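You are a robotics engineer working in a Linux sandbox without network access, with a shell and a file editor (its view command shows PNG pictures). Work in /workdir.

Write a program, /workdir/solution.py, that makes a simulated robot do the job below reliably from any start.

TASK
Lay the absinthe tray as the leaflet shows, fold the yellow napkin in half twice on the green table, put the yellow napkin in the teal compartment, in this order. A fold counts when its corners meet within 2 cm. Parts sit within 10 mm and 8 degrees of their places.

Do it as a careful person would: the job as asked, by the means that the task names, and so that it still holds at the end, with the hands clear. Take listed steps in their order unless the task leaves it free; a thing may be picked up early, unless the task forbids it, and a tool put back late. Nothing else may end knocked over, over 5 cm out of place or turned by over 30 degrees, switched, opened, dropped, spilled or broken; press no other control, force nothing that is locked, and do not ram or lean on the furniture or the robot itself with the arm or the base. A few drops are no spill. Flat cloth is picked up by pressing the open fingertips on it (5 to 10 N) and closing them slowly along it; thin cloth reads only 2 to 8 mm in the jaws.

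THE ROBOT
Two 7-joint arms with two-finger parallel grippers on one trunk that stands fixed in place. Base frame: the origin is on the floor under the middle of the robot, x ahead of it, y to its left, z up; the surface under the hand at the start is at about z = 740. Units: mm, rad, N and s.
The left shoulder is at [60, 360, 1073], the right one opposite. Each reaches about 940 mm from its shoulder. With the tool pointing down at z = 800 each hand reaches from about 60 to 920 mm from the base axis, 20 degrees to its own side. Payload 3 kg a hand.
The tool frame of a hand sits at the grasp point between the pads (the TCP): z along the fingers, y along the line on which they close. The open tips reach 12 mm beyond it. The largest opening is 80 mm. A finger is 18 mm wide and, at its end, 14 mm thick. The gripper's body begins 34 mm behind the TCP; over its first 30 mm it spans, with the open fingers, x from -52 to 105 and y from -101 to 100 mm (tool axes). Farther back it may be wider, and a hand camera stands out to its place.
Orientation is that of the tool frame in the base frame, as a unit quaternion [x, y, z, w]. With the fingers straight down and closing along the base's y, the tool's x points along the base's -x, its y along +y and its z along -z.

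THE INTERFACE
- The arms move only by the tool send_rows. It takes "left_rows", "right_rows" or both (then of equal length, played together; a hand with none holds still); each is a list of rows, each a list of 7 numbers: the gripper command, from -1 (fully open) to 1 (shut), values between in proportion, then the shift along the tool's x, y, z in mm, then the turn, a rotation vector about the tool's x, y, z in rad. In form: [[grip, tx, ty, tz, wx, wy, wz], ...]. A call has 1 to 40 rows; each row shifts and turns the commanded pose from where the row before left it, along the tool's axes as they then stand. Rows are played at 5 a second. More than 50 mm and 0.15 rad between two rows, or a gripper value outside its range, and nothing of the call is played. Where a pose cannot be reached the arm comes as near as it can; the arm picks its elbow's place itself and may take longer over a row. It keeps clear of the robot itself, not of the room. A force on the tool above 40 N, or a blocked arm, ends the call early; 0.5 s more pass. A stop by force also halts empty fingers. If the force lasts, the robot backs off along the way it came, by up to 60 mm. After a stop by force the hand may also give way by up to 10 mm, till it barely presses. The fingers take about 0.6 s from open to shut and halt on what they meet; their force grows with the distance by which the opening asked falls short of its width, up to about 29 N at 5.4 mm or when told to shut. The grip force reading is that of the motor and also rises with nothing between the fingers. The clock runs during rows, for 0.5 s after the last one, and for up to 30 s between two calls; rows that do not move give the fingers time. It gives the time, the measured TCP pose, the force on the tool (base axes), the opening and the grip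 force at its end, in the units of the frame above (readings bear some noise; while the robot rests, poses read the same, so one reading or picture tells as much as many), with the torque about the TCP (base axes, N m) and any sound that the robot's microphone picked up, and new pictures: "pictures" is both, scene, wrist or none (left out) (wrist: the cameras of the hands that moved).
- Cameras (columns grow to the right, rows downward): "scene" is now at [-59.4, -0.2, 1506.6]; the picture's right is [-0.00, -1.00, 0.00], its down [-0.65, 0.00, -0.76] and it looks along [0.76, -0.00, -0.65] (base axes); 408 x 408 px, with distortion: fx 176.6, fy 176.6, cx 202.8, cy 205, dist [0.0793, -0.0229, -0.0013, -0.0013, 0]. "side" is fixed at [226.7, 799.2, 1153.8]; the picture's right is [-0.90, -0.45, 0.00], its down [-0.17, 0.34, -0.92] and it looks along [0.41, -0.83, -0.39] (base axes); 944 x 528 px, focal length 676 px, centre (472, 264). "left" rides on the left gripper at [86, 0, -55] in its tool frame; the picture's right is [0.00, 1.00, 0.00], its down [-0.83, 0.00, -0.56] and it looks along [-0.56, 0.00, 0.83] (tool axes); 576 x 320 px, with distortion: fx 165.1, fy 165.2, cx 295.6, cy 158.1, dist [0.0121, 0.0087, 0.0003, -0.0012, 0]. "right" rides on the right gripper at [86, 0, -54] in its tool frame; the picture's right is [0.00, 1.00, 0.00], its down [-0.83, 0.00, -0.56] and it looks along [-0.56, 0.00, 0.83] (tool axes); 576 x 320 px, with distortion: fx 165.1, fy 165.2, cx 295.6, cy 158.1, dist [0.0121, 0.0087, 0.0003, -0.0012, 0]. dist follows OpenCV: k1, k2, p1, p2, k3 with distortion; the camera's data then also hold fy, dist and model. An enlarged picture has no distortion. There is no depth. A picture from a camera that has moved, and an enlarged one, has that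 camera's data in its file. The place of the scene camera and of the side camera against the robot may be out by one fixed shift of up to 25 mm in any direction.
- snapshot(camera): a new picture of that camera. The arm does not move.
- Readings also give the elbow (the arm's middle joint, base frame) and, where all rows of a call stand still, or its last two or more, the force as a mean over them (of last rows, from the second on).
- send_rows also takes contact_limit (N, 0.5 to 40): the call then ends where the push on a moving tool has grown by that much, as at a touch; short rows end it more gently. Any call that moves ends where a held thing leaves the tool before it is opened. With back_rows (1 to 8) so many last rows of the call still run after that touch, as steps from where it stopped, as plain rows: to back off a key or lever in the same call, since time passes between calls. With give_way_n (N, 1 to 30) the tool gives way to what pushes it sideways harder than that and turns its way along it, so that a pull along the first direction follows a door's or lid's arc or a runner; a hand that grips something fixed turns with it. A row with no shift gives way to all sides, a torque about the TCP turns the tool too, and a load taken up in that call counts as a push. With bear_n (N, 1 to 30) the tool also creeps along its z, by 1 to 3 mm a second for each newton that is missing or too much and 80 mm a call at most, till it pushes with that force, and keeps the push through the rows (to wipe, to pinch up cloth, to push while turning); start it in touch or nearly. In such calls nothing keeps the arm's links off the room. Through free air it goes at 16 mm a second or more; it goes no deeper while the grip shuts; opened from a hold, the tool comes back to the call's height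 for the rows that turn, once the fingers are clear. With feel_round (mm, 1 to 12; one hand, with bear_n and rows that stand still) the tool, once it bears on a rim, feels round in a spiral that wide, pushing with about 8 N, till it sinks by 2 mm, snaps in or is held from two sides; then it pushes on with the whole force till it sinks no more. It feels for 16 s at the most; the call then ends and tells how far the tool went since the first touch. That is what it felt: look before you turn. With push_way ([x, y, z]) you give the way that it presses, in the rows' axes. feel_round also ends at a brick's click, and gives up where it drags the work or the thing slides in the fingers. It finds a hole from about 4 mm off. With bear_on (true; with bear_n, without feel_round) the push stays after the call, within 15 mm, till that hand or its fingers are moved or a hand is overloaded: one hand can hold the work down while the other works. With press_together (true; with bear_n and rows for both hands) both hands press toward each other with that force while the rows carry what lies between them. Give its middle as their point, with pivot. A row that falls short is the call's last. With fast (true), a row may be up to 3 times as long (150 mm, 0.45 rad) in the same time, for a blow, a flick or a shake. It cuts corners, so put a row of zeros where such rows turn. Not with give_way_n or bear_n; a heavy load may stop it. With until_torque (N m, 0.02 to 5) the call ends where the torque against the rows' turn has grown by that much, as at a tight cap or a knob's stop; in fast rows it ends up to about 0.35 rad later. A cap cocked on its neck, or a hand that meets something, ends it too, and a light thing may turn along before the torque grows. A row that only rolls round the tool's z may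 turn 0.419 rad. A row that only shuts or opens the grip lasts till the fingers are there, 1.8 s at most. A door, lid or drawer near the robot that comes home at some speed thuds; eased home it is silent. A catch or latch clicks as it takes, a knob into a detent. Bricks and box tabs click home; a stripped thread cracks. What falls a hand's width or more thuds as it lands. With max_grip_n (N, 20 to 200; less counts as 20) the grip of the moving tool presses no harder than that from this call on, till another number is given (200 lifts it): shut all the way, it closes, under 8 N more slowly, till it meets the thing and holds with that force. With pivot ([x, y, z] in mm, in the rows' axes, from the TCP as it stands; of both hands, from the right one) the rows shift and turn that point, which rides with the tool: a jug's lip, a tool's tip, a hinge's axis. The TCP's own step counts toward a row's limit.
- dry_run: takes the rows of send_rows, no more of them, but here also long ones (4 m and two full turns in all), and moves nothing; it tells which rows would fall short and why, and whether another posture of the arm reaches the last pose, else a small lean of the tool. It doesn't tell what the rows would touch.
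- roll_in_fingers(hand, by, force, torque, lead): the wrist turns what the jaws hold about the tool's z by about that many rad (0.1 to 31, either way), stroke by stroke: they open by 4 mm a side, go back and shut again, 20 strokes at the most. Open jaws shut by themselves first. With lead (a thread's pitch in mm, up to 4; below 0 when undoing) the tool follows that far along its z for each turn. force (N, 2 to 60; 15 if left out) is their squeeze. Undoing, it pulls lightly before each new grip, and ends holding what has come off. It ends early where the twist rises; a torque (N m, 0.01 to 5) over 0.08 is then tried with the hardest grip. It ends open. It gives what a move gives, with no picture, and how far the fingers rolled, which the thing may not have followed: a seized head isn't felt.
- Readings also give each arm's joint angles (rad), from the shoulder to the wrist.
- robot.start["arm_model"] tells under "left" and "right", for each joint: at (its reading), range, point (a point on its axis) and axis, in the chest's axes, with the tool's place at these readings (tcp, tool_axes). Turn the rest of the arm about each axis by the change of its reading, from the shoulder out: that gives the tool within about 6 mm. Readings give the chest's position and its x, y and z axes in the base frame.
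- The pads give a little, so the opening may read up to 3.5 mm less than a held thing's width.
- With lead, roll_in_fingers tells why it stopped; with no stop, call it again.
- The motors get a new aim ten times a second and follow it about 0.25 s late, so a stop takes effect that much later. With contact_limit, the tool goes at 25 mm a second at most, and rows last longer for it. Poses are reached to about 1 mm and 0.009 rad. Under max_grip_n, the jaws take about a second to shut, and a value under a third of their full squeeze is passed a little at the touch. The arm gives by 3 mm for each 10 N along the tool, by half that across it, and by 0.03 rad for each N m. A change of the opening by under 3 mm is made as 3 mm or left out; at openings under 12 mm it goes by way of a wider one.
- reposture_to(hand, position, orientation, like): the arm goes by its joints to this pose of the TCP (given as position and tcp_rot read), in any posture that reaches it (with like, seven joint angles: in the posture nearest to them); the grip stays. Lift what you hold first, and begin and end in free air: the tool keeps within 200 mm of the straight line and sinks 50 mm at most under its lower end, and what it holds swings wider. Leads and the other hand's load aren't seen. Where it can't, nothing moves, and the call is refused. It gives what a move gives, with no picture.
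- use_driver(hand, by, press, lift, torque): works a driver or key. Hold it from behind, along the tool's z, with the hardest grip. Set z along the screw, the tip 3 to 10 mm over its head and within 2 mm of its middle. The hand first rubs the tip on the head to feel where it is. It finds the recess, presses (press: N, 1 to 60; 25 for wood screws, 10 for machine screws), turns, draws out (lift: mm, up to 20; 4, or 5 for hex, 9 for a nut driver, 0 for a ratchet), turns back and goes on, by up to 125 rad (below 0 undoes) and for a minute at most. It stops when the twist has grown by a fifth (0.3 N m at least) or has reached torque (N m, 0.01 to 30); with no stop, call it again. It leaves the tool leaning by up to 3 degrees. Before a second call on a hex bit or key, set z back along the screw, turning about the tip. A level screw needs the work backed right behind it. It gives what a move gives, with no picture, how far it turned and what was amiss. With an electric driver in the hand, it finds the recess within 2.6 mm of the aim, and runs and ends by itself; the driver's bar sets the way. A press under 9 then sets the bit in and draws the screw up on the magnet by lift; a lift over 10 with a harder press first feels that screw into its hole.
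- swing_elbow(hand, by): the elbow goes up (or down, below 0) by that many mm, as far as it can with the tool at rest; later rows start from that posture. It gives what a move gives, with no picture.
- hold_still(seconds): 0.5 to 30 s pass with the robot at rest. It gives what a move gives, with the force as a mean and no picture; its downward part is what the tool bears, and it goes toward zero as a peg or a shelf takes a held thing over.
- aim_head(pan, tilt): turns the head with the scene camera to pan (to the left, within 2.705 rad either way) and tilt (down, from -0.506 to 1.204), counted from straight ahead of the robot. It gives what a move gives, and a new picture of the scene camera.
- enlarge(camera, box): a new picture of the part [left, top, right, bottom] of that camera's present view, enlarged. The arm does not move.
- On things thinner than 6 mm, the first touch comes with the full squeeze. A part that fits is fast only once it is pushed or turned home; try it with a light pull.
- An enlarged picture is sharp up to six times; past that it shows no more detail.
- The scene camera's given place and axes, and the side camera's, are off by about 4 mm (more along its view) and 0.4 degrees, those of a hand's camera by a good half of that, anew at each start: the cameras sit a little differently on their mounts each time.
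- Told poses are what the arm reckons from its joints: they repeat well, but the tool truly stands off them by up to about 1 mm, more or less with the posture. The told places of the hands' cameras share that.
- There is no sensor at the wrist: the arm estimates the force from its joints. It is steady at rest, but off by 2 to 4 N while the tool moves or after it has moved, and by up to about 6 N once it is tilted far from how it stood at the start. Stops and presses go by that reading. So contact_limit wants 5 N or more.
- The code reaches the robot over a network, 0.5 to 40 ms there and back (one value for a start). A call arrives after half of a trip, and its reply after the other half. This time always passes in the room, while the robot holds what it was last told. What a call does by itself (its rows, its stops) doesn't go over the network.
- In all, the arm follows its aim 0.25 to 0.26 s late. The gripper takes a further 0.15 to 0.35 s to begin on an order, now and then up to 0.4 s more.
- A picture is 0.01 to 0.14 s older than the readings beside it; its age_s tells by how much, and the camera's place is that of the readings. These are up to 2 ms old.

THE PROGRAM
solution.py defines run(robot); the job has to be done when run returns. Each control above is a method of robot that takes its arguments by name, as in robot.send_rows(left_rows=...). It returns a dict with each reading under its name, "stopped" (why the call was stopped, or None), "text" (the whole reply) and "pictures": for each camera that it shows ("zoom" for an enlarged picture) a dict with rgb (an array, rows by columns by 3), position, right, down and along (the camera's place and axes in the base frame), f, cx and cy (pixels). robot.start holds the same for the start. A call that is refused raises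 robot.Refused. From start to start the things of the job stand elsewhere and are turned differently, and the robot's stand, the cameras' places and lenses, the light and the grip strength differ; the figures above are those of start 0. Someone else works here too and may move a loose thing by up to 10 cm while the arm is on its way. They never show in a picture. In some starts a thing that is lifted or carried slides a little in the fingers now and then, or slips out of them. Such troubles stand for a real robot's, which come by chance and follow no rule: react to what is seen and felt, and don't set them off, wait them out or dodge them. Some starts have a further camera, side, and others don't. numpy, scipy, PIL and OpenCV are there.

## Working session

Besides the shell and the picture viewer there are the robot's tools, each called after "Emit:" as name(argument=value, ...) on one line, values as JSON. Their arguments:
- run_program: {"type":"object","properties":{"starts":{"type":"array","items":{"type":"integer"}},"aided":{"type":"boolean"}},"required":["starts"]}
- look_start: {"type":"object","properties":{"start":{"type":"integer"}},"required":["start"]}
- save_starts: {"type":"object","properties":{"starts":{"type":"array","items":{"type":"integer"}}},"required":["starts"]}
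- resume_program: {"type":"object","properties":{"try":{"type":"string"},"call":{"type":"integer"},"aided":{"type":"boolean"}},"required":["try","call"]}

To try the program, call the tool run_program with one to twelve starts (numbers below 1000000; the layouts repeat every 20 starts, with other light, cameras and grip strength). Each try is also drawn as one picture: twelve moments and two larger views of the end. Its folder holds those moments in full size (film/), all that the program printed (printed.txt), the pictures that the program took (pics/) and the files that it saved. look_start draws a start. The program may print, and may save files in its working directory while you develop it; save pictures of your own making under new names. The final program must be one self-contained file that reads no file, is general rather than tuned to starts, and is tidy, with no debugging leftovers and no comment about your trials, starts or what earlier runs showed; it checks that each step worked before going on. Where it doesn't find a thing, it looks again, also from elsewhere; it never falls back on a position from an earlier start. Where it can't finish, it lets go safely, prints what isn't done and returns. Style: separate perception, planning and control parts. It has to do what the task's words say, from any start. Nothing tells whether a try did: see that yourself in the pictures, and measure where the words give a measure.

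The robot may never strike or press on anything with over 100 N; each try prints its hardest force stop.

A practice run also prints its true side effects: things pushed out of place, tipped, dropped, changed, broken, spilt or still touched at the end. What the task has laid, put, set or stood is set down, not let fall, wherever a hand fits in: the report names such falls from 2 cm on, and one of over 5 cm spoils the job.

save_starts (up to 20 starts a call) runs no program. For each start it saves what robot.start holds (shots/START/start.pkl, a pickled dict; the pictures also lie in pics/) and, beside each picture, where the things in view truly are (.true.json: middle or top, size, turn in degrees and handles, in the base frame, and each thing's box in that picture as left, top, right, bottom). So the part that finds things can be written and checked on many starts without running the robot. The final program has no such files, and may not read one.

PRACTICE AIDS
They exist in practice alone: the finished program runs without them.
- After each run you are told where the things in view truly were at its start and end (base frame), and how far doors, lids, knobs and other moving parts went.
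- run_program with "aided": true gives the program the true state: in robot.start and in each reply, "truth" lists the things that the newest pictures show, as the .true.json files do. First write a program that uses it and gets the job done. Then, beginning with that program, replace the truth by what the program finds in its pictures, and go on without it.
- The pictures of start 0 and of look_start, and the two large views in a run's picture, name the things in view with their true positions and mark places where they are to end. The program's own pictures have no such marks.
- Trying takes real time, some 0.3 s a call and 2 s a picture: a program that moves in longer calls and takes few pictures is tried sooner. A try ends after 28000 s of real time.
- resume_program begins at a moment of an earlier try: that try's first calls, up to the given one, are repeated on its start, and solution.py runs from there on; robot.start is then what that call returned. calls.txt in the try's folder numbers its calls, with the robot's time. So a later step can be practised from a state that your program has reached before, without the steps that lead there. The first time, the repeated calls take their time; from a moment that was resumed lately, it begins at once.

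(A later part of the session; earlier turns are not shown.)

```bash
cd /workdir && wc -l src/* dev/*.py dev/*.sh && cat src/0_head.py src/1_geometry.py
```

```text
    58 src/0_head.py
    98 src/1_geometry.py
   348 src/3_planning.py
   146 src/3b_cloth_planning.py
   106 src/4_control.py
   163 src/5_task.py
   206 src/6_cloth.py
   102 dev/aided_eyes.py
    61 dev/c1.py
    94 dev/c2.py
    44 dev/c3.py
    96 dev/c4.py
    26 dev/e1.py
     7 dev/e10.py
    30 dev/e11.py
     8 dev/e12.py
     8 dev/e13.py
    23 dev/e14.py
    21 dev/e15.py
    14 dev/e16.py
    17 dev/e17.py
    28 dev/e18.py
    24 dev/e19.py
    32 dev/e2.py
    18 dev/e20.py
    12 dev/e21.py
     7 dev/e22.py
     8 dev/e23.py
     8 dev/e24.py
    13 dev/e25.py
     5 dev/e26.py
     7 dev/e27.py
     7 dev/e28.py
     5 dev/e29.py
    22 dev/e3.py
    12 dev/e30.py
     5 dev/e31.py
    14 dev/e32.py
    10 dev/e33.py
    12 dev/e34.py
    11 dev/e35.py
    23 dev/e36.py
    12 dev/e37.py
    14 dev/e38.py
    25 dev/e4.py
    32 dev/e5.py
    21 dev/e6.py
    17 dev/e7.py
    14 dev/e8.py
    26 dev/e9.py
    13 dev/f2.py
    78 dev/fake.py
    21 dev/h1.py
    17 dev/hand.py
    23 dev/k1.py
   675 dev/lib.py
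     9 dev/logs.py
    24 dev/mont.py
    28 dev/off.py
    39 dev/p1.py
    15 dev/pk.py
    15 dev/plan_test.py
    12 dev/stat.py
    16 dev/strip.py
    15 dev/tr.py
    30 dev/trace.py
    10 dev/wid.py
     2 dev/b_aided.sh
     2 dev/fk.sh
     2 dev/run.sh
  3166 total
"""Lay the absinthe tray, fold the napkin twice and put it in the teal compartment.

Units are mm and rad. A pose is [x, y, z, yaw, pitch, roll] of a tool in the base frame, with
all angles zero for fingers down and the camera toward the robot. A frame is [x, y, z, yaw] of
an upright thing, taken at the middle of its foot.
"""
import itertools
import math
from collections import namedtuple

import cv2
import numpy as np
from scipy import ndimage, optimize
from scipy.spatial.transform import Rotation

# ======================================================================== the things

HANDS = ('left', 'right')
SIDE = {'left': 1, 'right': -1}
OTHER = {'left': 'right', 'right': 'left'}
UP = np.array([0.0, 0.0, 1.0])
DEG = math.pi / 180

TABLE = 740.0
PARTS = ('carafe', 'saucer', 'glass', 'spoon', 'cube')  # in the leaflet's order
HEIGHT = {'carafe': 108, 'saucer': 18, 'glass': 127, 'spoon': 4, 'cube': 16, 'rest': 18}
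SYMMETRY = {'carafe': 24, 'saucer': 24, 'glass': 24, 'spoon': 1, 'cube': 4}

# In the tray's frame y points to the end with the rings; in the spoon's, x points to its tip.
SMALL_RING = (60.0, 105.5, 6.0)
LARGE_RING = (-41.5, 105.5, 6.0)
COMPARTMENT = (0.0, -66.0, 6.0)
SAUCER_FLOOR = 5.0
BLADE_MIDDLE = 24.6
BLADE_TOP = 2.0

# Upright prisms that enclose each thing: x, y, half length, half width, rounding, top.
SOLIDS = {
    'table': [(350, 0, 350, 2000, 0, 0)],
    'carafe': [(0, 0, 0, 0, 27, 80), (0, 0, 0, 0, 17, 108)],
    'saucer': [(0, 0, 0, 0, 55, 18)],
    'glass': [(0, 0, 0, 0, 37, 127)],
    'spoon': [(-42, 0, 33, 5, 1, 4), (33, 0, 27, 4, 16, 4)],
    'cube': [(0, 0, 8, 8, 0, 16)],
    'rest': [(0, 0, 120, 25, 0, 18)],
    'tray': [(0, 0, 107, 172, 0, 6), (104.5, 0, 3, 172, 0, 22), (-104.5, 0, 3, 172, 0, 22),
             (0, 169.5, 107, 3, 0, 22), (0, -169.5, 107, 3, 0, 22), (0, 38, 107, 4, 0, 22)],
    'leaflet': [(100 + s / 2, 0, 100 - s / 2, 212, 0, 1.75 * (s + 25)) for s in range(0, 150, 25)],
}


class Trouble(Exception):
    """A step went wrong in a way that another look and another try may mend."""


class Unfinished(Exception):
    """A step could not be done."""


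# ======================================================================== geometry

def unit(vector):
    return np.asarray(vector, float) / np.linalg.norm(vector)


def heading(angle):
    return np.array([math.cos(angle), math.sin(angle), 0.0])


def bearing(vector):
    return math.atan2(vector[1], vector[0])


def wrap(angle, period=2 * math.pi):
    return (angle + period / 2) % period - period / 2


def distance(a, b):
    """Distance as seen from above."""
    return math.hypot(a[0] - b[0], a[1] - b[1])


def pose_at(point, yaw=0.0, pitch=0.0, roll=0.0):
    return np.array([*point[:3], yaw, pitch, roll], float)


def shifted(pose, by):
    moved = np.array(pose, float)
    moved[..., :3] += by
    return moved


def placed(frame, local):
    """Points, frames or poses given in a thing's frame, in the base frame."""
    local = np.asarray(local, float)
    cos, sin = math.cos(frame[3]), math.sin(frame[3])
    world = local.copy()
    world[..., 0] = cos * local[..., 0] - sin * local[..., 1]
    world[..., 1] = sin * local[..., 0] + cos * local[..., 1]
    world[..., :4] += np.asarray(frame)[:min(4, local.shape[-1])]
    return world


def seen_from(frame, world):
    """The inverse of placed."""
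    local = np.array(world, float)
    local[..., :3] -= frame[:3]
    return placed((0, 0, 0, -frame[3]), local)


def tool_axes(poses):
    """Rotation matrices of poses. Pitch leans the hand to its camera, roll to its +y side."""
    angles = np.asarray(poses)[..., 3:6]
    turns = Rotation.from_euler('ZYX', angles.reshape(-1, 3) * [1, -1, 1] + [0, math.pi, 0])
    return turns.as_matrix().reshape(angles.shape[:-1] + (3, 3))


def shoulder(hand):
    return np.array([60.0, 360.0 * SIDE[hand], 1073.0])


def wrist_twist(hand, poses):
    """How far the last joint stands from the middle of its range."""
    arm = poses[..., :3] - shoulder(hand)
    return poses[..., 3] - np.arctan2(arm[..., 1], arm[..., 0]) + SIDE[hand] * math.pi / 4


def wound(hand, poses):
    """The same poses, with whole turns added so that the yaw lies in the wrist's range."""
    poses = np.array(poses, float)
    twist = wrist_twist(hand, poses)
    poses[..., 3] += wrap(twist) - twist
    return poses


def divided(poses, counts):
    """The points of a broken line after its first, with each leg cut into so many steps."""
    return np.concatenate([np.linspace(a, b, n + 1)[1:]
                           for a, b, n in zip(poses, poses[1:], counts)])


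def step_counts(poses, step, turn):
    legs = np.diff(poses, axis=0)
    need = np.maximum(np.linalg.norm(legs[:, :3], axis=1) / step,
                      np.abs(legs[:, 3:6]).sum(axis=1) / turn)
    return np.maximum(1, np.ceil(need)).astype(int)


def ring(radius, z, count):
    angles = np.linspace(0, 2 * math.pi, count, endpoint=False)
    return np.stack([radius * np.cos(angles), radius * np.sin(angles), np.full(count, z)], axis=1)


def lattice(*ranges):
    return np.array(list(itertools.product(*ranges)), float)
```

```bash
cd /workdir && cat src/3_planning.py src/3b_cloth_planning.py
```

```text
# ======================================================================== planning

Grip = namedtuple('Grip', 'opening release narrowest widest')
Transfer = namedtuple('Transfer', 'cost name hand grasp release spin spot')

GRIPS = {
    'carafe': Grip(60, 56, 20, 34),
    'saucer': Grip(30, 20, 1.5, 12),
    'glass': Grip(80, 80, 60, 76),
    'spoon': Grip(30, 24, 5, 15),
    'cube': Grip(36, 26, 11, 21),
}
IMPOSSIBLE = 1000.0

HAND_BODY = np.concatenate([
    lattice((-28, 0, 28), np.linspace(-102, 102, 13), (-34,)),
    lattice((-30, 30), np.linspace(-102, 102, 9), (-70, -115)),
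    lattice((0,), (-102, 106), (-70, -120)),
    lattice((74, 109), (-14, 14), (-48, -80)),
    lattice((55,), (0,), (-75,)),
    lattice((-37, 37), (-88,), (-150,)),
    ring(46, -145, 8), ring(50, -180, 8)])
WRIST_RADIUS = 70
UPPER_ARM, FOREARM = 326.6, 392.8


def finger_points(opening):
    half = opening / 2
    side = np.concatenate([lattice((-9, 9), (half, half + 14), (12,)),
                           lattice((-9, 9), (half + 15,), (-6,)),
                           lattice((-10, 10), (half + 26,), (-28,))])
    return np.concatenate([side, side * [1, -1, 1]])


def outline_points(name):
    """Points round the foot of a part's prisms, in its own frame."""
    return np.concatenate([
        (lattice((-length, 0, length), (-width, width), (0,))[:, None]
         + ring(rounding, 0, 12) + [x, y, 0]).reshape(-1, 3).round(1)
        for x, y, length, width, rounding, _ in SOLIDS[name]])


def load_points(name, held):
    """The same points in the frame of a tool that has the given pose in the part's frame."""
    return (outline_points(name) - held[:3]) @ tool_axes(held)


def wrist_centres(hand, poses):
    along = tool_axes(poses)[..., 2]
    hub = poses[..., :3] - 207 * along
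    inward = shoulder(hand) - hub
    inward -= along * np.sum(inward * along, axis=-1, keepdims=True)
    return hub + 88 * inward / np.linalg.norm(inward, axis=-1, keepdims=True)


def penalty(room, least, ample):
    """Nothing with ample room, growing as the room shrinks, prohibitive below the least."""
    return 4 * (np.maximum(0, ample - room) / (ample - least)) ** 2 + IMPOSSIBLE * (room < least)


def strain(hand, poses):
    """The cost of poses near the limits of the arm, taken with its elbow up."""
    arm = wrist_centres(hand, poses) - shoulder(hand)
    stretch = np.linalg.norm(arm, axis=-1)
    twist = np.abs(wrist_twist(hand, poses))
    cosine = (FOREARM ** 2 + stretch ** 2 - UPPER_ARM ** 2) / (2 * FOREARM * stretch)
    forearm_dip = np.arccos(np.minimum(cosine, 1)) - np.arcsin(arm[..., 2] / stretch) + 12 * DEG
    along = tool_axes(poses)[..., 2]
    outward = np.sum(along[..., :2] * arm[..., :2], axis=-1) / np.hypot(arm[..., 0], arm[..., 1])
    bend = np.arctan2(-along[..., 2], outward) - forearm_dip
    return (penalty(719 - stretch, 4, 30) + penalty(stretch, 150, 260) + penalty(bend, -0.45, 0.05)
            + penalty(164 * DEG - twist, 8 * DEG, 40 * DEG) + 0.1 * twist)


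def within_reach(hand, pose):
    """The pose, leaned toward the shoulder no more than the arm needs."""
    away = bearing(pose[:3] - shoulder(hand)) - pose[3]
    for lean in np.arange(0, 36, 4) * DEG:
        leaned = wound(hand, pose + lean * np.array([0, 0, 0, 0, math.cos(away), -math.sin(away)]))
        if np.linalg.norm(wrist_centres(hand, leaned) - shoulder(hand)) < 705:
            break
    return leaned


def pinch_pose(point, depth, yaw=0.0, pitch=0.0, roll=0.0):
    """The pose whose pads hold the point so far beyond the TCP."""
    pose = pose_at(point, yaw, pitch, roll)
    return shifted(pose, -depth * tool_axes(pose)[:, 2])


def grasps(name, on_rest, to_table):
    """The ways to hold a part: pose to take it, pose to let it go (in its frame), and cost."""
    if name == 'saucer':
        # Held by its sloping wall it hangs askew, so the hand leans out to level it.
        for side, pitch, roll in itertools.product((1, -1), (0, -12, 12), (36, 29, 22)):
            take = pinch_pose((0, 48 * side, 10), 12, 0, pitch * DEG, 22 * DEG * side)
            sin, cos, askew = math.sin(roll * DEG), math.cos(roll * DEG), (51 - roll) * DEG
            height = 52.9 * cos - 28.2 * sin + 37 * math.sin(askew) + 9 * math.cos(askew)
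            leave = pose_at((take[0], 54 * side, height), 0, pitch * DEG, roll * DEG * side)
            yield take, leave, abs(pitch) / 4 + (36 - roll) / 4
        return
    point, depth, tip_gap = {'carafe': ((0, 0, 92), 0, 0), 'glass': ((0, 0, 118), 0, 0),
                             'spoon': ((-40, 0, 2), 7.5, 1), 'cube': ((0, 0, 10), 5, 3)}[name]
    for yaw in (math.pi, 0) if name == 'spoon' else (0,):
        for pitch in np.array([0, 10, -10, 20, -20, 28, -28]) * DEG:
            deep = pinch_pose(point, depth, yaw, pitch)
            lowest = tip_gap + 12 * math.cos(pitch) + 9 * abs(math.sin(pitch))
            shallow = shifted(deep, UP * max(0, lowest - deep[2]))
            take, leave = deep if on_rest else shallow, shallow if to_table or not on_rest else deep
            yield take, leave, (pitch / (14 * DEG)) ** 2 + (name == 'spoon' and yaw == 0)


def spins(count):
    return np.arange(count) * 2 * math.pi / count


def spun(frame, spin):
    return np.asarray(frame) + [0, 0, 0, spin]


class Linkage:
    """The joints of one arm, which follows a path with the least motion of them."""

    TWISTING = np.array([0, 0, 1, 0, 0.6, 0, 0])
    CAUTION = np.array([2.5, 1, 2.5, 0.2, 2.5, 1, 1])

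    def __init__(self, hand, start):
        model, chest = start['arm_model'][hand], np.array(start['chest position'])
        self.hand, self.rest = hand, np.array(model['at'])
        self.points, self.tcp = model['point'] + chest, model['tcp'] + chest
        self.axes = np.array([unit(axis) for axis in model['axis']])
        self.tool, (self.low, self.high) = np.array(model['tool_axes']).T, np.array(model['range']).T

    def forward(self, angles):
        """The tool's place and axes, and the Jacobian (in metres)."""
        turn, shift, points, axes = np.eye(3), np.zeros(3), [], []
        joints = Rotation.from_rotvec(self.axes * (angles - self.rest)[:, None]).as_matrix()
        for point, axis, joint in zip(self.points, self.axes, joints):
            points.append(turn @ point + shift)
            axes.append(turn @ axis)
            shift, turn = shift + turn @ (point - joint @ point), turn @ joint
        tcp = turn @ self.tcp + shift
        return tcp, turn @ self.tool, np.hstack([np.cross(axes, tcp - points) / 1000, axes]).T

    def stepped(self, angles, place, axes):
        """The angles one step nearer to a pose, and the way they can change under a still tool."""
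        here, turned, jacobian = self.forward(angles)
        error = np.append((place - here) / 1000, cv2.Rodrigues(axes @ turned.T)[0])
        left, gains, right = np.linalg.svd(jacobian)
        step = error @ left * gains / (gains ** 2 + 1e-4) @ right[:6]
        return angles + step / max(1, np.abs(step).max() / 0.3), right[6]

    def unwinding(self, angles, place, axes):
        """The postures on the way to the least twisted one for a pose."""
        postures = []
        for _ in range(120):
            before, (angles, free) = angles, self.stepped(angles, place, axes)
            push = np.exp(4 * (angles - self.high)) - np.exp(4 * (self.low - angles))
            angles = angles - free * np.clip(0.4 * free @ (angles * self.TWISTING + 2 * push),
                                             -0.06, 0.06)
            postures.append(angles)
            if np.abs(angles - before).max() < 0.006:
                break
        return postures

    def natural(self, pose):
        way, side = bearing(pose[:3] - shoulder(self.hand)), SIDE[self.hand]
        guess = np.array([-side * way, 0.3, 0, 2.0, 0, 0.8, side * (pose[3] - way)])
        return self.unwinding(guess, pose[:3], tool_axes(pose))[-1]

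    def rehearsal(self, angles, path):
        """The cost of coming near the ends of the joints along a path."""
        path = np.array(path)
        path, leeway = divided(path, step_counts(path, 30, 0.1)), math.inf
        for pose, axes in zip(path, tool_axes(path)):
            for _ in range(2):
                angles, _ = self.stepped(angles, pose[:3], axes)
            room = np.minimum(angles - self.low, self.high - angles) / self.CAUTION
            leeway = min(leeway, room.min())
        return penalty(max(leeway, 0.04), 0.04, 0.3) + 40 * (leeway < 0.04)


class Planner:
    """Chooses grasps and routes among the things of the scene, a dict of frames by name."""

    def __init__(self, scene, linkages):
        self.scene, self.linkages = scene, linkages

    def goal(self, name):
        """Where a part belongs, on the part under it as that stands now."""
        scene, yaw = self.scene, self.scene['tray'][3]
        if name in ('carafe', 'saucer'):
            return placed(scene['tray'], (*(SMALL_RING if name == 'carafe' else LARGE_RING), 0))
        if name == 'glass':
            return np.array([*scene['saucer'][:3] + UP * SAUCER_FLOOR, yaw])
        rim = [*scene['glass'][:3] + UP * HEIGHT['glass'], yaw]
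        return placed(rim, (-BLADE_MIDDLE, 0, 0, 0) if name == 'spoon' else (0, 0, BLADE_TOP, 0))

    def misfit(self, name):
        """How far a part is from its goal: in place, in height and in turn."""
        frame, goal = self.scene[name], self.goal(name)
        turn = wrap(frame[3] - goal[3], 2 * math.pi / SYMMETRY[name])
        return distance(frame, goal), abs(frame[2] - goal[2]), abs(turn) * (SYMMETRY[name] < 24)

    def prisms(self, points, skip):
        """For each prism near the points: their distances beside it and over its top."""
        low, high = points[..., :2].reshape(-1, 2).min(0), points[..., :2].reshape(-1, 2).max(0)
        for name, frame in self.scene.items():
            outside = np.linalg.norm(np.clip(frame[:2], low, high) - frame[:2])
            if name in skip or (outside > 400 and name != 'table'):
                continue
            local = seen_from(frame, points)
            for x, y, length, width, rounding, top in SOLIDS[name]:
                dx, dy = np.abs(local[..., 0] - x) - length, np.abs(local[..., 1] - y) - width
                beside = (np.hypot(np.maximum(dx, 0), np.maximum(dy, 0))
                          + np.minimum(np.maximum(dx, dy), 0) - rounding)
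                yield beside, local[..., 2] - top

    def gaps(self, points, skip=()):
        """For each prism near the points: their distances from it."""
        for beside, over in self.prisms(points, skip):
            yield (np.hypot(np.maximum(beside, 0), np.maximum(over, 0))
                   + np.minimum(np.maximum(beside, over), 0))

    @staticmethod
    def hand_points(hand, poses, tool_points):
        """The wrist, then the given points of the tool, at each of the poses."""
        points = poses[:, None, :3] + np.einsum('kij,nj->kni', tool_axes(poses), tool_points)
        return np.concatenate([wrist_centres(hand, poses)[:, None], points], axis=1)

    def crowding(self, hand, poses, opening, skip=()):
        """The cost of poses that bring the hand close to things."""
        points = self.hand_points(hand, poses, np.concatenate([HAND_BODY, finger_points(opening)]))
        cost, body = np.zeros(len(poses)), len(HAND_BODY) + 1
        for gap in self.gaps(points, skip):
            gap[:, 0] -= WRIST_RADIUS
            cost += penalty(gap[:, :body].min(axis=1), 3, 28)
            cost += penalty(gap[:, body:].min(axis=1), -1, 7)
        return cost

    def best_spins(self, hand, frame, local, turns, opening, skip):
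        """Costs and turns about a thing's axis for a pose in its frame: a few good, unlike ones."""
        poses = wound(hand, [placed(spun(frame, turn), local) for turn in turns])
        cost = np.maximum(strain(hand, poses), strain(hand, shifted(poses, UP * 60)))
        if cost.min() < IMPOSSIBLE:
            cost += self.crowding(hand, poses, opening, skip)
        chosen = []
        while cost.min() < IMPOSSIBLE and len(chosen) < 3:
            chosen.append((cost.min(), turns[cost.argmin()]))
            cost[np.abs(wrap(turns - chosen[-1][1])) < 40 * DEG] = IMPOSSIBLE
        return chosen

    def release_pose(self, move, held):
        target = self.goal(move.name) if move.spot is None else move.spot
        return wound(move.hand, placed(spun(target, move.spin), held))

    def carrying_cost(self, move):
        linkage = self.linkages[move.hand]
        start = shifted(wound(move.hand, placed(self.scene[move.name], move.grasp)), UP * 50)
        end = self.release_pose(move, move.release)
        path = self.route(move.hand, start, shifted(end, UP * 35), linkage.natural(start), 30,
                          load_points(move.name, move.release), (move.name,))
        return linkage.rehearsal(linkage.natural(start), [*path, end, shifted(end, UP * 90)])

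    def transfer(self, name, spot=None, bound=IMPOSSIBLE):
        """The best way for one hand to bring a part to its goal, or to a spot on the table."""
        frame, grip, turns = self.scene[name], GRIPS[name], spins(SYMMETRY[name])
        target = self.goal(name) if spot is None else spot
        on_rest = name == 'spoon' and frame[2] > TABLE + 10
        ways, options, best = grasps(name, on_rest, spot is not None), [], None
        for hand, (take, leave, cost) in itertools.product(HANDS, ways):
            takes = self.best_spins(hand, frame, take, turns, grip.opening,
                                    (name, 'rest') if on_rest else (name,))
            leaves = takes and self.best_spins(hand, target, leave, turns, grip.release, (name,))
            options += [Transfer(cost + taking + leaving, name, hand, placed((0, 0, 0, turn), take),
                                 leave, spin, spot)
                        for (taking, turn), (leaving, spin) in itertools.product(takes, leaves)]
        for option in sorted(options, key=lambda option: option.cost)[:12]:
            if option.cost < bound - 0.5:
                option = option._replace(cost=option.cost + self.carrying_cost(option))
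                if option.cost < bound:
                    best, bound = option, option.cost
        return best

    def free_spots(self, name, napkin):
        """Clear spots that both arms reach, the most promising first."""
        front, frame, goal = self.scene['table'][0], self.scene[name], self.goal(name)
        size = np.linalg.norm(outline_points(name), axis=1).max()
        spots = lattice(np.arange(front + size + 35, 760, 30), np.arange(-300, 301, 30), (TABLE,))
        cost = sum(np.linalg.norm(spots[:, :2] - end[:2], axis=1) for end in (frame, goal)) / 150
        for hand in HANDS:
            cost += penalty(830 - np.linalg.norm(spots[:, :2] - shoulder(hand)[:2], axis=1), 0, 90)
        for beside, over in self.prisms(spots, (name, 'table')):
            cost += penalty(beside - size, 8, 40 if over[0] > -30 else 110)
        inside = np.array([cv2.pointPolygonTest(napkin[:, :2].astype('f4'), tuple(spot[:2]), True)
                           for spot in spots])
        cost += 1.5 * (inside > 0) + 4 * (np.abs(inside) < size + 12)
        spots[:, 2] += inside > 0
        return [spots[i] for i in np.argsort(cost)[:4] if cost[i] < IMPOSSIBLE]

    def next_transfer(self, name, napkin):
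        """Straight to the goal if one hand does that with ease, else to where the other takes over."""
        best = self.transfer(name)
        if best and best.cost < 12:
            return best
        bound = best.cost - 6 if best else IMPOSSIBLE
        turns = spins(8) if name == 'spoon' else [self.scene['tray'][3]]
        for point, turn in itertools.product(self.free_spots(name, napkin), turns):
            spot = np.array([*point, turn])
            first = self.transfer(name, spot, bound)
            second = first and Planner({**self.scene, name: spot}, self.linkages).transfer(
                name, bound=bound - first.cost)
            if second:
                best, bound = first, first.cost + second.cost
        if best is None:
            raise Trouble(f'no way to bring the {name} to its place')
        return best

    def route(self, hand, start, goal, angles, opening, load=(), skip=()):
        """Poses from start to goal that keep the hand and its load (tool points) off all things."""
        tool = np.concatenate([HAND_BODY, finger_points(opening), np.reshape(load, (-1, 3))])
        middle, best = (start + goal) / 2, (math.inf, None)
        detours = [np.zeros(3), *ring(90, 0, 6), *ring(190, 0, 8)]
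        for detour, share in itertools.product(detours, (0.5, 0.1, 0.9)):
            via = shifted(middle, detour)
            via[3:] = start[3:] + share * (goal[3:] - start[3:])
            corners = np.array([start, via, goal])
            path = np.vstack([start, divided(corners, step_counts(corners, 30, 0.14))])
            rise = np.zeros(len(path))
            for beside, over in self.prisms(self.hand_points(hand, path, tool), skip):
                beside[:, 0] -= WRIST_RADIUS
                over[:, 0] -= WRIST_RADIUS
                rise = np.maximum(rise, np.where(beside < 24, 16 - over, 0).max(axis=1))
            height = path[:, 2] + ndimage.maximum_filter1d(rise, 3)
            path[:, 2] = np.minimum(np.maximum.accumulate(height),
                                    np.maximum.accumulate(height[::-1])[::-1])
            climb = path[:, 2].max() - max(start[2], goal[2])
            effort = strain(hand, path).max() - strain(hand, np.array([start, goal])).max()
            cost = len(path) * 0.3 + climb / (12 if len(load) else 40) + max(0, effort)
            if cost < best[0]:
                path = np.vstack([path, goal])
                winding = self.linkages[hand].rehearsal(angles, [start, *path])
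                best = min(best, (cost + winding, path), key=lambda option: option[0])
                if climb < 15 and effort + winding < 1:
                    break
        return best[1]


def pair_paths(frames, holds):
    """Both hands ride as one body: the paths of poses in its frame along a list of frames."""
    paths = {}
    for hand, hold in holds.items():
        path = np.array([placed(frame, hold) for frame in frames])
        path[:, 3] += wound(hand, path[0])[3] - path[0, 3]
        paths[hand] = list(path)
    return paths


class ClothPlanner:
    """Where the hands go for each fold, and for taking the folded napkin to the tray.

    A fold is made by pinching the crease at both ends, lifting it till both halves hang, and
    laying them down again. The two creases lie at 45 degrees to the table's front edge, so
    that the loose corners end up pointing to that edge, where they can be taken together.
    """

    FIRST_WAY, SECOND_WAY = -45 * DEG, 45 * DEG
    FIRST_LAYING = [(-180, 0, 172, 0), (-180, 0, 140, 0), (-120, 0, 97, 0), (0, 0, 6, 0)]
    SECOND_LAYING = [(-210, -30, 185, 0), (-210, -30, 140, 0), (-200, -30, 130, 0),
                     (-105, -15, 55, 0), (-45, -6, 8, 0), (0, 0, 8, 0)]
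    TRAY_LAYING = [(-185, 0, 230), (-185, 0, 190), (-140, 0, 150), (-50, 0, 60), (0, 0, 8)]
    HANGING = np.array([(x * width, y, z) for z, width in ((60, 70), (100, 108), (150, 60), (205, 0))
                        for x in (-1, 0, 1) for y in (-20, 20)], float)

    def __init__(self, planner):
        self.planner, self.scene = planner, planner.scene

    def hand_cost(self, paths, opening):
        return sum((strain(hand, np.array(path))
                    + self.planner.crowding(hand, np.array(path), opening, ('table',))).max()
                   for hand, path in paths.items())

    def cloth_cost(self, points, skip=('table',)):
        return sum(8 * (max(0, 35 - gap.min()) / 35) ** 2 for gap in self.planner.gaps(points, skip))

    @staticmethod
    def side_pinches(corners):
        """The frame of the first crease, and the hands on its ends."""
        near_left, near_right, far_right, far_left = corners
        way = bearing(far_left - near_left + far_right - near_right)
        frame = np.array([*corners.mean(axis=0)[:2], TABLE + 13, way])
        holds = {}
        for hand, middle in zip(HANDS, ((near_left + far_left) / 2, (near_right + far_right) / 2)):
            x, y, _ = seen_from(frame, middle)
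            holds[hand] = pose_at((x, y - 20 * SIDE[hand], 0), -SIDE[hand] * math.pi / 2)
        return frame, holds

    def room_making(self, corners):
        """How far to the left the flat napkin has to slide for both hands to fit over its sides."""
        frame, holds = self.side_pinches(corners)
        slides = np.arange(-150, 151, 30)
        costs = [self.hand_cost(pair_paths([placed(frame, (0, slide, 0, 0))], holds), 60)
                 + self.cloth_cost(corners + [0, slide, 2]) * (slide != 0)
                 + 2 * (slide != 0) + abs(slide) / 100 for slide in slides]
        if min(costs) >= IMPOSSIBLE:
            raise Unfinished('there is no room to take the napkin')
        return slides[np.argmin(costs)]

    @staticmethod
    def crease_pinches(strip):
        """The hands across a strip, whose frame lies mid on its open edges, x to the crease."""
        return {'left': wound('left', placed(strip, (3, -1, 0, 0, 15 * DEG, 0))),
                'right': wound('right', placed(strip, (128, -1, 0, math.pi, 15 * DEG, 0)))}

    def lane(self, x, z, way, laying, holds, postures, cost_of):
        """The frames of a laying, where it keeps best off the things on either side."""
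        nearest, options = self.scene['table'][0] + x, []
        for end in lattice(nearest + np.arange(0, 121, 40), range(-200, 201, 20), (z,), (way,)):
            detour = abs(end[1] + 25) / 100 + (end[0] - nearest) / 80 + max(0, 540 - end[0]) / 40
            options.append((cost_of(end) + detour, placed(end, laying)))
        bound, best = IMPOSSIBLE, None
        for cost, frames in sorted(options, key=lambda option: option[0]):
            if cost < bound:
                paths = pair_paths(frames, holds)
                cost += self.hand_cost(paths, 30) + sum(
                    self.planner.linkages[hand].rehearsal(angles, [pose, *paths[hand]])
                    for hand, (pose, angles) in postures.items())
                if cost < bound:
                    bound, best = cost, frames
        if best is None:
            raise Unfinished('there is no room to fold the napkin')
        return best

    def first_laying(self, holds, postures):
        def cost_of(end):
            strip = placed(end, (-130, 0, 2, 0))
            pinches = {hand: [pose] for hand, pose in self.crease_pinches(strip).items()}
            return (self.hand_cost(pinches, 60)
                    + self.cloth_cost(placed(end, lattice(range(-200, 26, 25), (-155, 155), (-8,)))))
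        return self.lane(204, TABLE + 13, self.FIRST_WAY, self.FIRST_LAYING, holds, postures, cost_of)

    def second_laying(self, holds, postures):
        def cost_of(end):
            closed = placed(end, (0, -80, 0))
            pushes = [pose_at(closed - [x, 0, 0]) for x in (0, 90)]
            clamp = pose_at((self.scene['table'][0], closed[1], TABLE + 15), math.pi / 2, 0, 0.4)
            return (self.hand_cost({'right': [*pushes, clamp]}, 44)
                    + self.cloth_cost(placed(end, lattice(range(-225, 1, 25), (-115, 85), (-10,)))))
        return self.lane(198, TABLE + 15.5, self.SECOND_WAY, self.SECOND_LAYING, holds, postures, cost_of)

    def edge_clamp(self, tip, lean):
        """Paths that bring one finger under the corners that overhang the table, and shut on them."""
        front, wide = self.scene['table'][0], 80
        overhang, deep = front - tip[0], min(28, wide * math.sin(lean) - 9)
        out = max(8, overhang + 2 - deep * math.tan(lean))

        def lower_tip(before, z, opening):
            pose = pinch_pose((front - before, tip[1], TABLE + z), 12, math.pi / 2, 0, lean)
            return np.append(shifted(pose, -tool_axes(pose)[:, 1] * max(opening, 4) / 2), opening)

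        under = lower_tip(max(out, overhang + 10), -deep, wide)
        above = shifted(under, (30, 0, 160))
        above[5] /= 2
        closing = [lower_tip(out, -deep, wide), lower_tip(max(6, out - 8), -0.35 * deep, wide),
                   lower_tip(8, 1, wide - 10), lower_tip(6, 6, 16), lower_tip(6, 6, 0)]
        return [above, shifted(under, UP * 50), under], closing

    @staticmethod
    def peeling(clamp):
        """From the clamp up and over the table, till the napkin hangs."""
        return [shifted([*clamp[:5], clamp[5] * lean], by) for by, lean in (
            ((3, 0, 30), 1), ((40, 0, 110), 0.55), ((110, 0, 200), 0.15), ((150, 0, 250), 0))]

    def tray_laying(self):
        """The right hand's path along the best diagonal of the compartment, and that diagonal."""
        tray, options = self.scene['tray'], []
        for way in tray[3] + spins(4) + math.pi / 4:
            end = np.array([*placed(tray, COMPARTMENT) + 52 * heading(way) + UP * 14, way])
            path = np.array([within_reach('right', placed(end, (*point, -math.pi / 2, 0, 0)))
                             for point in self.TRAY_LAYING])
            path[:, 3] = np.unwrap(path[:, 3])
            dense = divided(path, step_counts(path, 30, 1))
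            cloth = self.planner.hand_points('right', path[:2] * [1, 1, 1, 1, 0, 0], self.HANGING)
            lying = placed(end, lattice((-52,), (-106, 106), (20, 60)))
            cost = (self.hand_cost({'right': [path[0], *dense, shifted(path[-1], 25 * heading(way) + UP * 60)]}, 36)
                    + 3 * self.cloth_cost(np.vstack([*cloth[:, 1:], lying]), ('table', 'tray'))
                    + 5 * np.abs(path[:, 4:]).max())
            options.append((cost, list(path), way))
        cost, path, way = min(options, key=lambda option: option[0])
        if cost >= IMPOSSIBLE:
            raise Trouble('no way to lay the napkin in the compartment')
        return path, heading(way)
```

```bash
cd /workdir && cat src/4_control.py src/5_task.py
```

```text
# ======================================================================== control

class Arms:
    """Turns paths into rows. A path is a list of poses, each with or without a jaw opening."""

    def __init__(self, robot):
        self.robot = robot
        self.reading = robot.start
        self.asked = {hand: self.opening(hand) for hand in HANDS}
        self.linkages = {hand: Linkage(hand, robot.start) for hand in HANDS}

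    def pose(self, hand):
        turn = Rotation.from_quat(self.reading[hand + '_tcp_rot']) * Rotation.from_euler('y', math.pi)
        angles = turn.as_euler('ZYX') * [1, -1, -1]
        return wound(hand, [*self.reading[hand + '_position'], *angles])

    def opening(self, hand):
        return self.reading[hand + '_opening']

    def angles(self, hand):
        return np.array(self.reading[hand + '_joint angles'])

    def play(self, paths, step=45, turn=0.14, jaw_step=80, rest=0, **options):
        """Plays the paths of one or both hands in step; returns why they were stopped, or None."""
        lines = {}
        for hand, path in paths.items():
            line = [np.append(self.pose(hand), self.asked[hand])]
            for pose in path:
                line.append(np.append(pose, line[-1][6])[:7])
            lines[hand] = np.array(line)
        counts = np.max([np.maximum(step_counts(line, step, turn),
                                    np.ceil(np.abs(np.diff(line[:, 6])) / jaw_step).astype(int))
                         for line in lines.values()], axis=0)
        rows = {hand: self.rows(np.vstack([line[0], divided(line, counts), *[line[-1]] * rest]))
                for hand, line in lines.items()}
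        for first in range(0, counts.sum() + rest, 40):
            chunk = {hand + '_rows': rows[hand][first:first + 40] for hand in rows}
            self.reading = self.robot.send_rows(**chunk, **options)
            for hand in rows:
                self.asked[hand] = 40 * (1 - chunk[hand + '_rows'][-1][0])
            if self.reading['stopped']:
                return self.reading['stopped']
        return None

    @staticmethod
    def rows(line):
        axes = tool_axes(line)
        shifts = np.einsum('kji,kj->ki', axes[:-1], np.diff(line[:, :3], axis=0))
        turns = Rotation.from_matrix(np.einsum('kji,kjl->kil', axes[:-1], axes[1:])).as_rotvec()
        return np.column_stack([np.clip(1 - line[1:, 6] / 40, -1, 1), shifts, turns]).tolist()

    def move(self, paths, slack=5, **options):
        """As play, for moves that have to arrive."""
        stopped = self.play(paths, **options)
        if stopped:
            raise Trouble(stopped)
        for hand, path in paths.items():
            if np.linalg.norm(self.pose(hand)[:3] - path[-1][:3]) > slack:
                raise Trouble(f'the {hand} hand fell short')

    def nudge(self, shifts, **options):
        return self.play({hand: [shifted(self.pose(hand), by)] for hand, by in shifts.items()},
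                         **options)

    def jaws(self, hands, opening, jaw_step=80, rest=2, **options):
        """Opens or shuts the fingers in place; a first touch may end a call, so it is repeated."""
        for _ in range(3):
            if not self.play({hand: [np.append(self.pose(hand), opening)] for hand in hands},
                             jaw_step=jaw_step, rest=rest, **options):
                break

    def wait(self, hands, rows, **options):
        self.nudge({hand: np.zeros(3) for hand in hands}, rest=rows - 1, **options)

    def press(self, hand, force, touch):
        """Presses down with a force, which the arm's give of about 2 N per mm tells best."""
        start = self.pose(hand)[2]
        depth = start - touch + 0.8
        self.nudge({hand: -UP * depth}, step=3, rest=2)
        given = depth - (start - self.pose(hand)[2])
        self.nudge({hand: -UP * (force / 2 - given)}, rest=2)

    def reposture(self, hand, pose, like):
        try:
            self.reading = self.robot.reposture_to(
                hand=hand, position=pose[:3].tolist(), like=like.tolist(),
                orientation=Rotation.from_matrix(tool_axes(pose)).as_quat().tolist())
        except self.robot.Refused:
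            return False
        return True

    def unwind(self, hand, stride=0.3):
        """Long moves wind an arm toward the ends of its joints; this takes the twist out."""
        pose, reached, linkage = self.pose(hand), self.angles(hand), self.linkages[hand]
        for posture in linkage.unwinding(reached, *linkage.forward(reached)[:2]):
            if np.abs(posture - reached).max() > stride:
                reached = posture
                if not self.reposture(hand, pose, posture):
                    break

    def can_follow(self, hand, path):
        line = np.array([np.append(self.pose(hand), 80), *path])
        reply = self.robot.dry_run(**{hand + '_rows': self.rows(line)})
        return 'fall short' not in reply['text']


# ======================================================================== the job

def parking(hand):
    return pose_at((380, 540 * SIDE[hand], 1050))


class Worker:
    """What all steps share: the arms, the eyes and what is known of the scene."""

    def __init__(self, robot):
        self.arms = Arms(robot)
        self.eyes = Eyes(robot, self.arms)
        self.scene = self.eyes.scene
        self.planner = Planner(self.scene, self.arms.linkages)

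    def travel(self, hand, pose, opening=None, load=(), skip=(), **options):
        """Takes a hand to a pose by a clear route; the jaws change only once it is there."""
        self.arms.unwind(hand)
        start = self.arms.pose(hand)
        path = list(self.planner.route(hand, start, wound(hand, pose), self.arms.angles(hand),
                                       self.arms.opening(hand), load, skip))
        if opening is not None:
            path.append(np.append(path[-1], opening))
        self.arms.move({hand: path}, turn=0.145, rest=1, **options)
        self.arms.unwind(hand)

    def park(self, *hands):
        for hand in hands:
            if np.linalg.norm(self.arms.pose(hand)[:3] - parking(hand)[:3]) > 20:
                self.travel(hand, parking(hand))

    def withdraw(self):
        """Lifts both empty hands straight out from among the things."""
        for hand in HANDS:
            pose = self.arms.pose(hand)
            if pose[2] < 930:
                self.arms.play({hand: [shifted(pose, UP * 30),
                                       within_reach(hand, shifted(pose, UP * (940 - pose[2])))]},
                               step=25)

    def survey(self, offset=0):
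        """Looks over the whole table from above the height of all things on it."""
        arms, views = self.arms, []
        arms.play({hand: [np.append(shifted(arms.pose(hand), UP * (1060 - arms.pose(hand)[2])), 80)]
                   for hand in HANDS})
        for x in (400, 560, 720):
            stations = {hand: pose_at((x + offset, y + offset, 1060), 0, -19 * DEG)
                        for hand, y in zip(HANDS, (270, -290))}
            arms.play({hand: [pose] for hand, pose in stations.items()}, rest=1)
            views += [self.eyes.overview(hand) for hand in HANDS]
        self.eyes.take_stock(views)

    def persist(self, what, step, tries):
        """Repeats a step until it reports that it is done, looking anew after each trouble."""
        for attempt in range(tries):
            try:
                if step():
                    return
            except Trouble as trouble:
                print(f'{what}: {trouble}; looking again')
                self.withdraw()
                self.survey(offset=(-30, 30, 0)[attempt % 3])
        raise Unfinished(what)


class TrayLayer:
    """Puts the parts on the tray."""

    def __init__(self, worker):
        self.worker, self.arms, self.eyes = worker, worker.arms, worker.eyes
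        self.scene, self.planner = worker.scene, worker.planner

    def lay(self, name):
        """One transfer toward the goal; True once the part is seen in its place."""
        move = self.planner.next_transfer(name, self.eyes.napkin)
        self.worker.park(OTHER[move.hand])
        if not self.approach(move):
            return False
        self.pick(move)
        self.put(move)
        place, height, turn = self.planner.misfit(name)
        return place < 6 and height < 8 and turn < 5 * DEG

    def grasp_pose(self, move):
        return wound(move.hand, placed(self.scene[move.name], move.grasp))

    def approach(self, move):
        """Comes down over the part, looking on the way; False if it has to be planned anew."""
        name, hand, grip = move.name, move.hand, GRIPS[move.name]
        over_top = HEIGHT[name] + 14 - move.grasp[2]
        planned = self.scene[name].copy()
        for height in (110, 25, 25, 25):
            before = self.scene[name].copy()
            hover = shifted(self.grasp_pose(move), UP * (over_top + height))
            if height > 50:
                self.worker.travel(hand, within_reach(hand, hover), grip.opening)
            else:
                self.arms.move({hand: [hover]}, step=30, rest=1)
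            now = self.eyes.find(hand, name, 300 if height > 50 else 150)
            if distance(planned, now) > 12 or abs(wrap(now[3] - planned[3])) > 12 * DEG:
                break
            if height < 50 and distance(before, now) < 3.5:
                return True
        return False

    def pick(self, move):
        name, hand, arms = move.name, move.hand, self.arms
        grasp = self.grasp_pose(move)
        arms.move({hand: [shifted(grasp, UP * (HEIGHT[name] + 22 - move.grasp[2]))]}, step=10)
        arms.play({hand: [grasp]}, step=5, contact_limit=6)
        if arms.pose(hand)[2] > grasp[2] + 4:
            arms.play({hand: [grasp]}, step=3, contact_limit=6)
        if arms.pose(hand)[2] > grasp[2] + 4:
            raise Trouble(f'the fingers met something over the {name}')
        arms.jaws([hand], 0, jaw_step=6)
        self.check_hold(move)

    def check_hold(self, move):
        grip = GRIPS[move.name]
        if not grip.narrowest <= self.arms.opening(move.hand) <= grip.widest:
            raise Trouble(f'the {move.name} is not in the fingers')

    def put(self, move):
        name, hand, arms = move.name, move.hand, self.arms
        held, lift = move.release, 70 if name == 'saucer' else 30
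        load = load_points(name, held)
        try:
            arms.move({hand: [shifted(arms.pose(hand), UP * lift)]}, step=10)
            self.check_hold(move)
            self.worker.travel(hand, shifted(self.planner.release_pose(move, held), UP * 35), load=load,
                               skip=(name,), step=30)
            self.check_hold(move)
            held = self.eyes.before_setting_down(hand, name, held, move.spot is None)
            release = self.planner.release_pose(move, held)
            arms.move({hand: [shifted(release, UP * 22)]}, step=10)
            self.check_hold(move)
        except Trouble:
            self.set_down_here(hand)
            raise
        self.lower(hand, release)
        self.eyes.dev(hand, name, 'down')
        arms.jaws([hand], GRIPS[name].release, jaw_step=4)
        self.scene[name] = spun(self.planner.goal(name) if move.spot is None else move.spot,
                                move.spin)
        away = shifted(release, -tool_axes(release)[:, 2] * 22 if name == 'saucer' else UP * 22)
        arms.move({hand: [away]}, step=5)
        hover = shifted(away, UP * (HEIGHT[name] + 60 - held[2]))
        arms.play({hand: [np.append(within_reach(hand, hover), 60)]}, step=25, rest=1)
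        self.eyes.find(hand, name, 200)

    def lower(self, hand, pose):
        self.arms.play({hand: [pose]}, step=3, contact_limit=5)
        if self.arms.pose(hand)[2] > pose[2] + 2:
            self.arms.play({hand: [pose]}, step=2, contact_limit=5)

    def set_down_here(self, hand):
        """Lowers whatever the fingers still hold until it rests, and lets it go."""
        if self.arms.opening(hand) > 1.5:
            pose = self.arms.pose(hand)
            self.lower(hand, shifted(pose, UP * (TABLE + 16 - pose[2])))
            self.arms.jaws([hand], min(80, self.arms.opening(hand) + 20), jaw_step=4)
```

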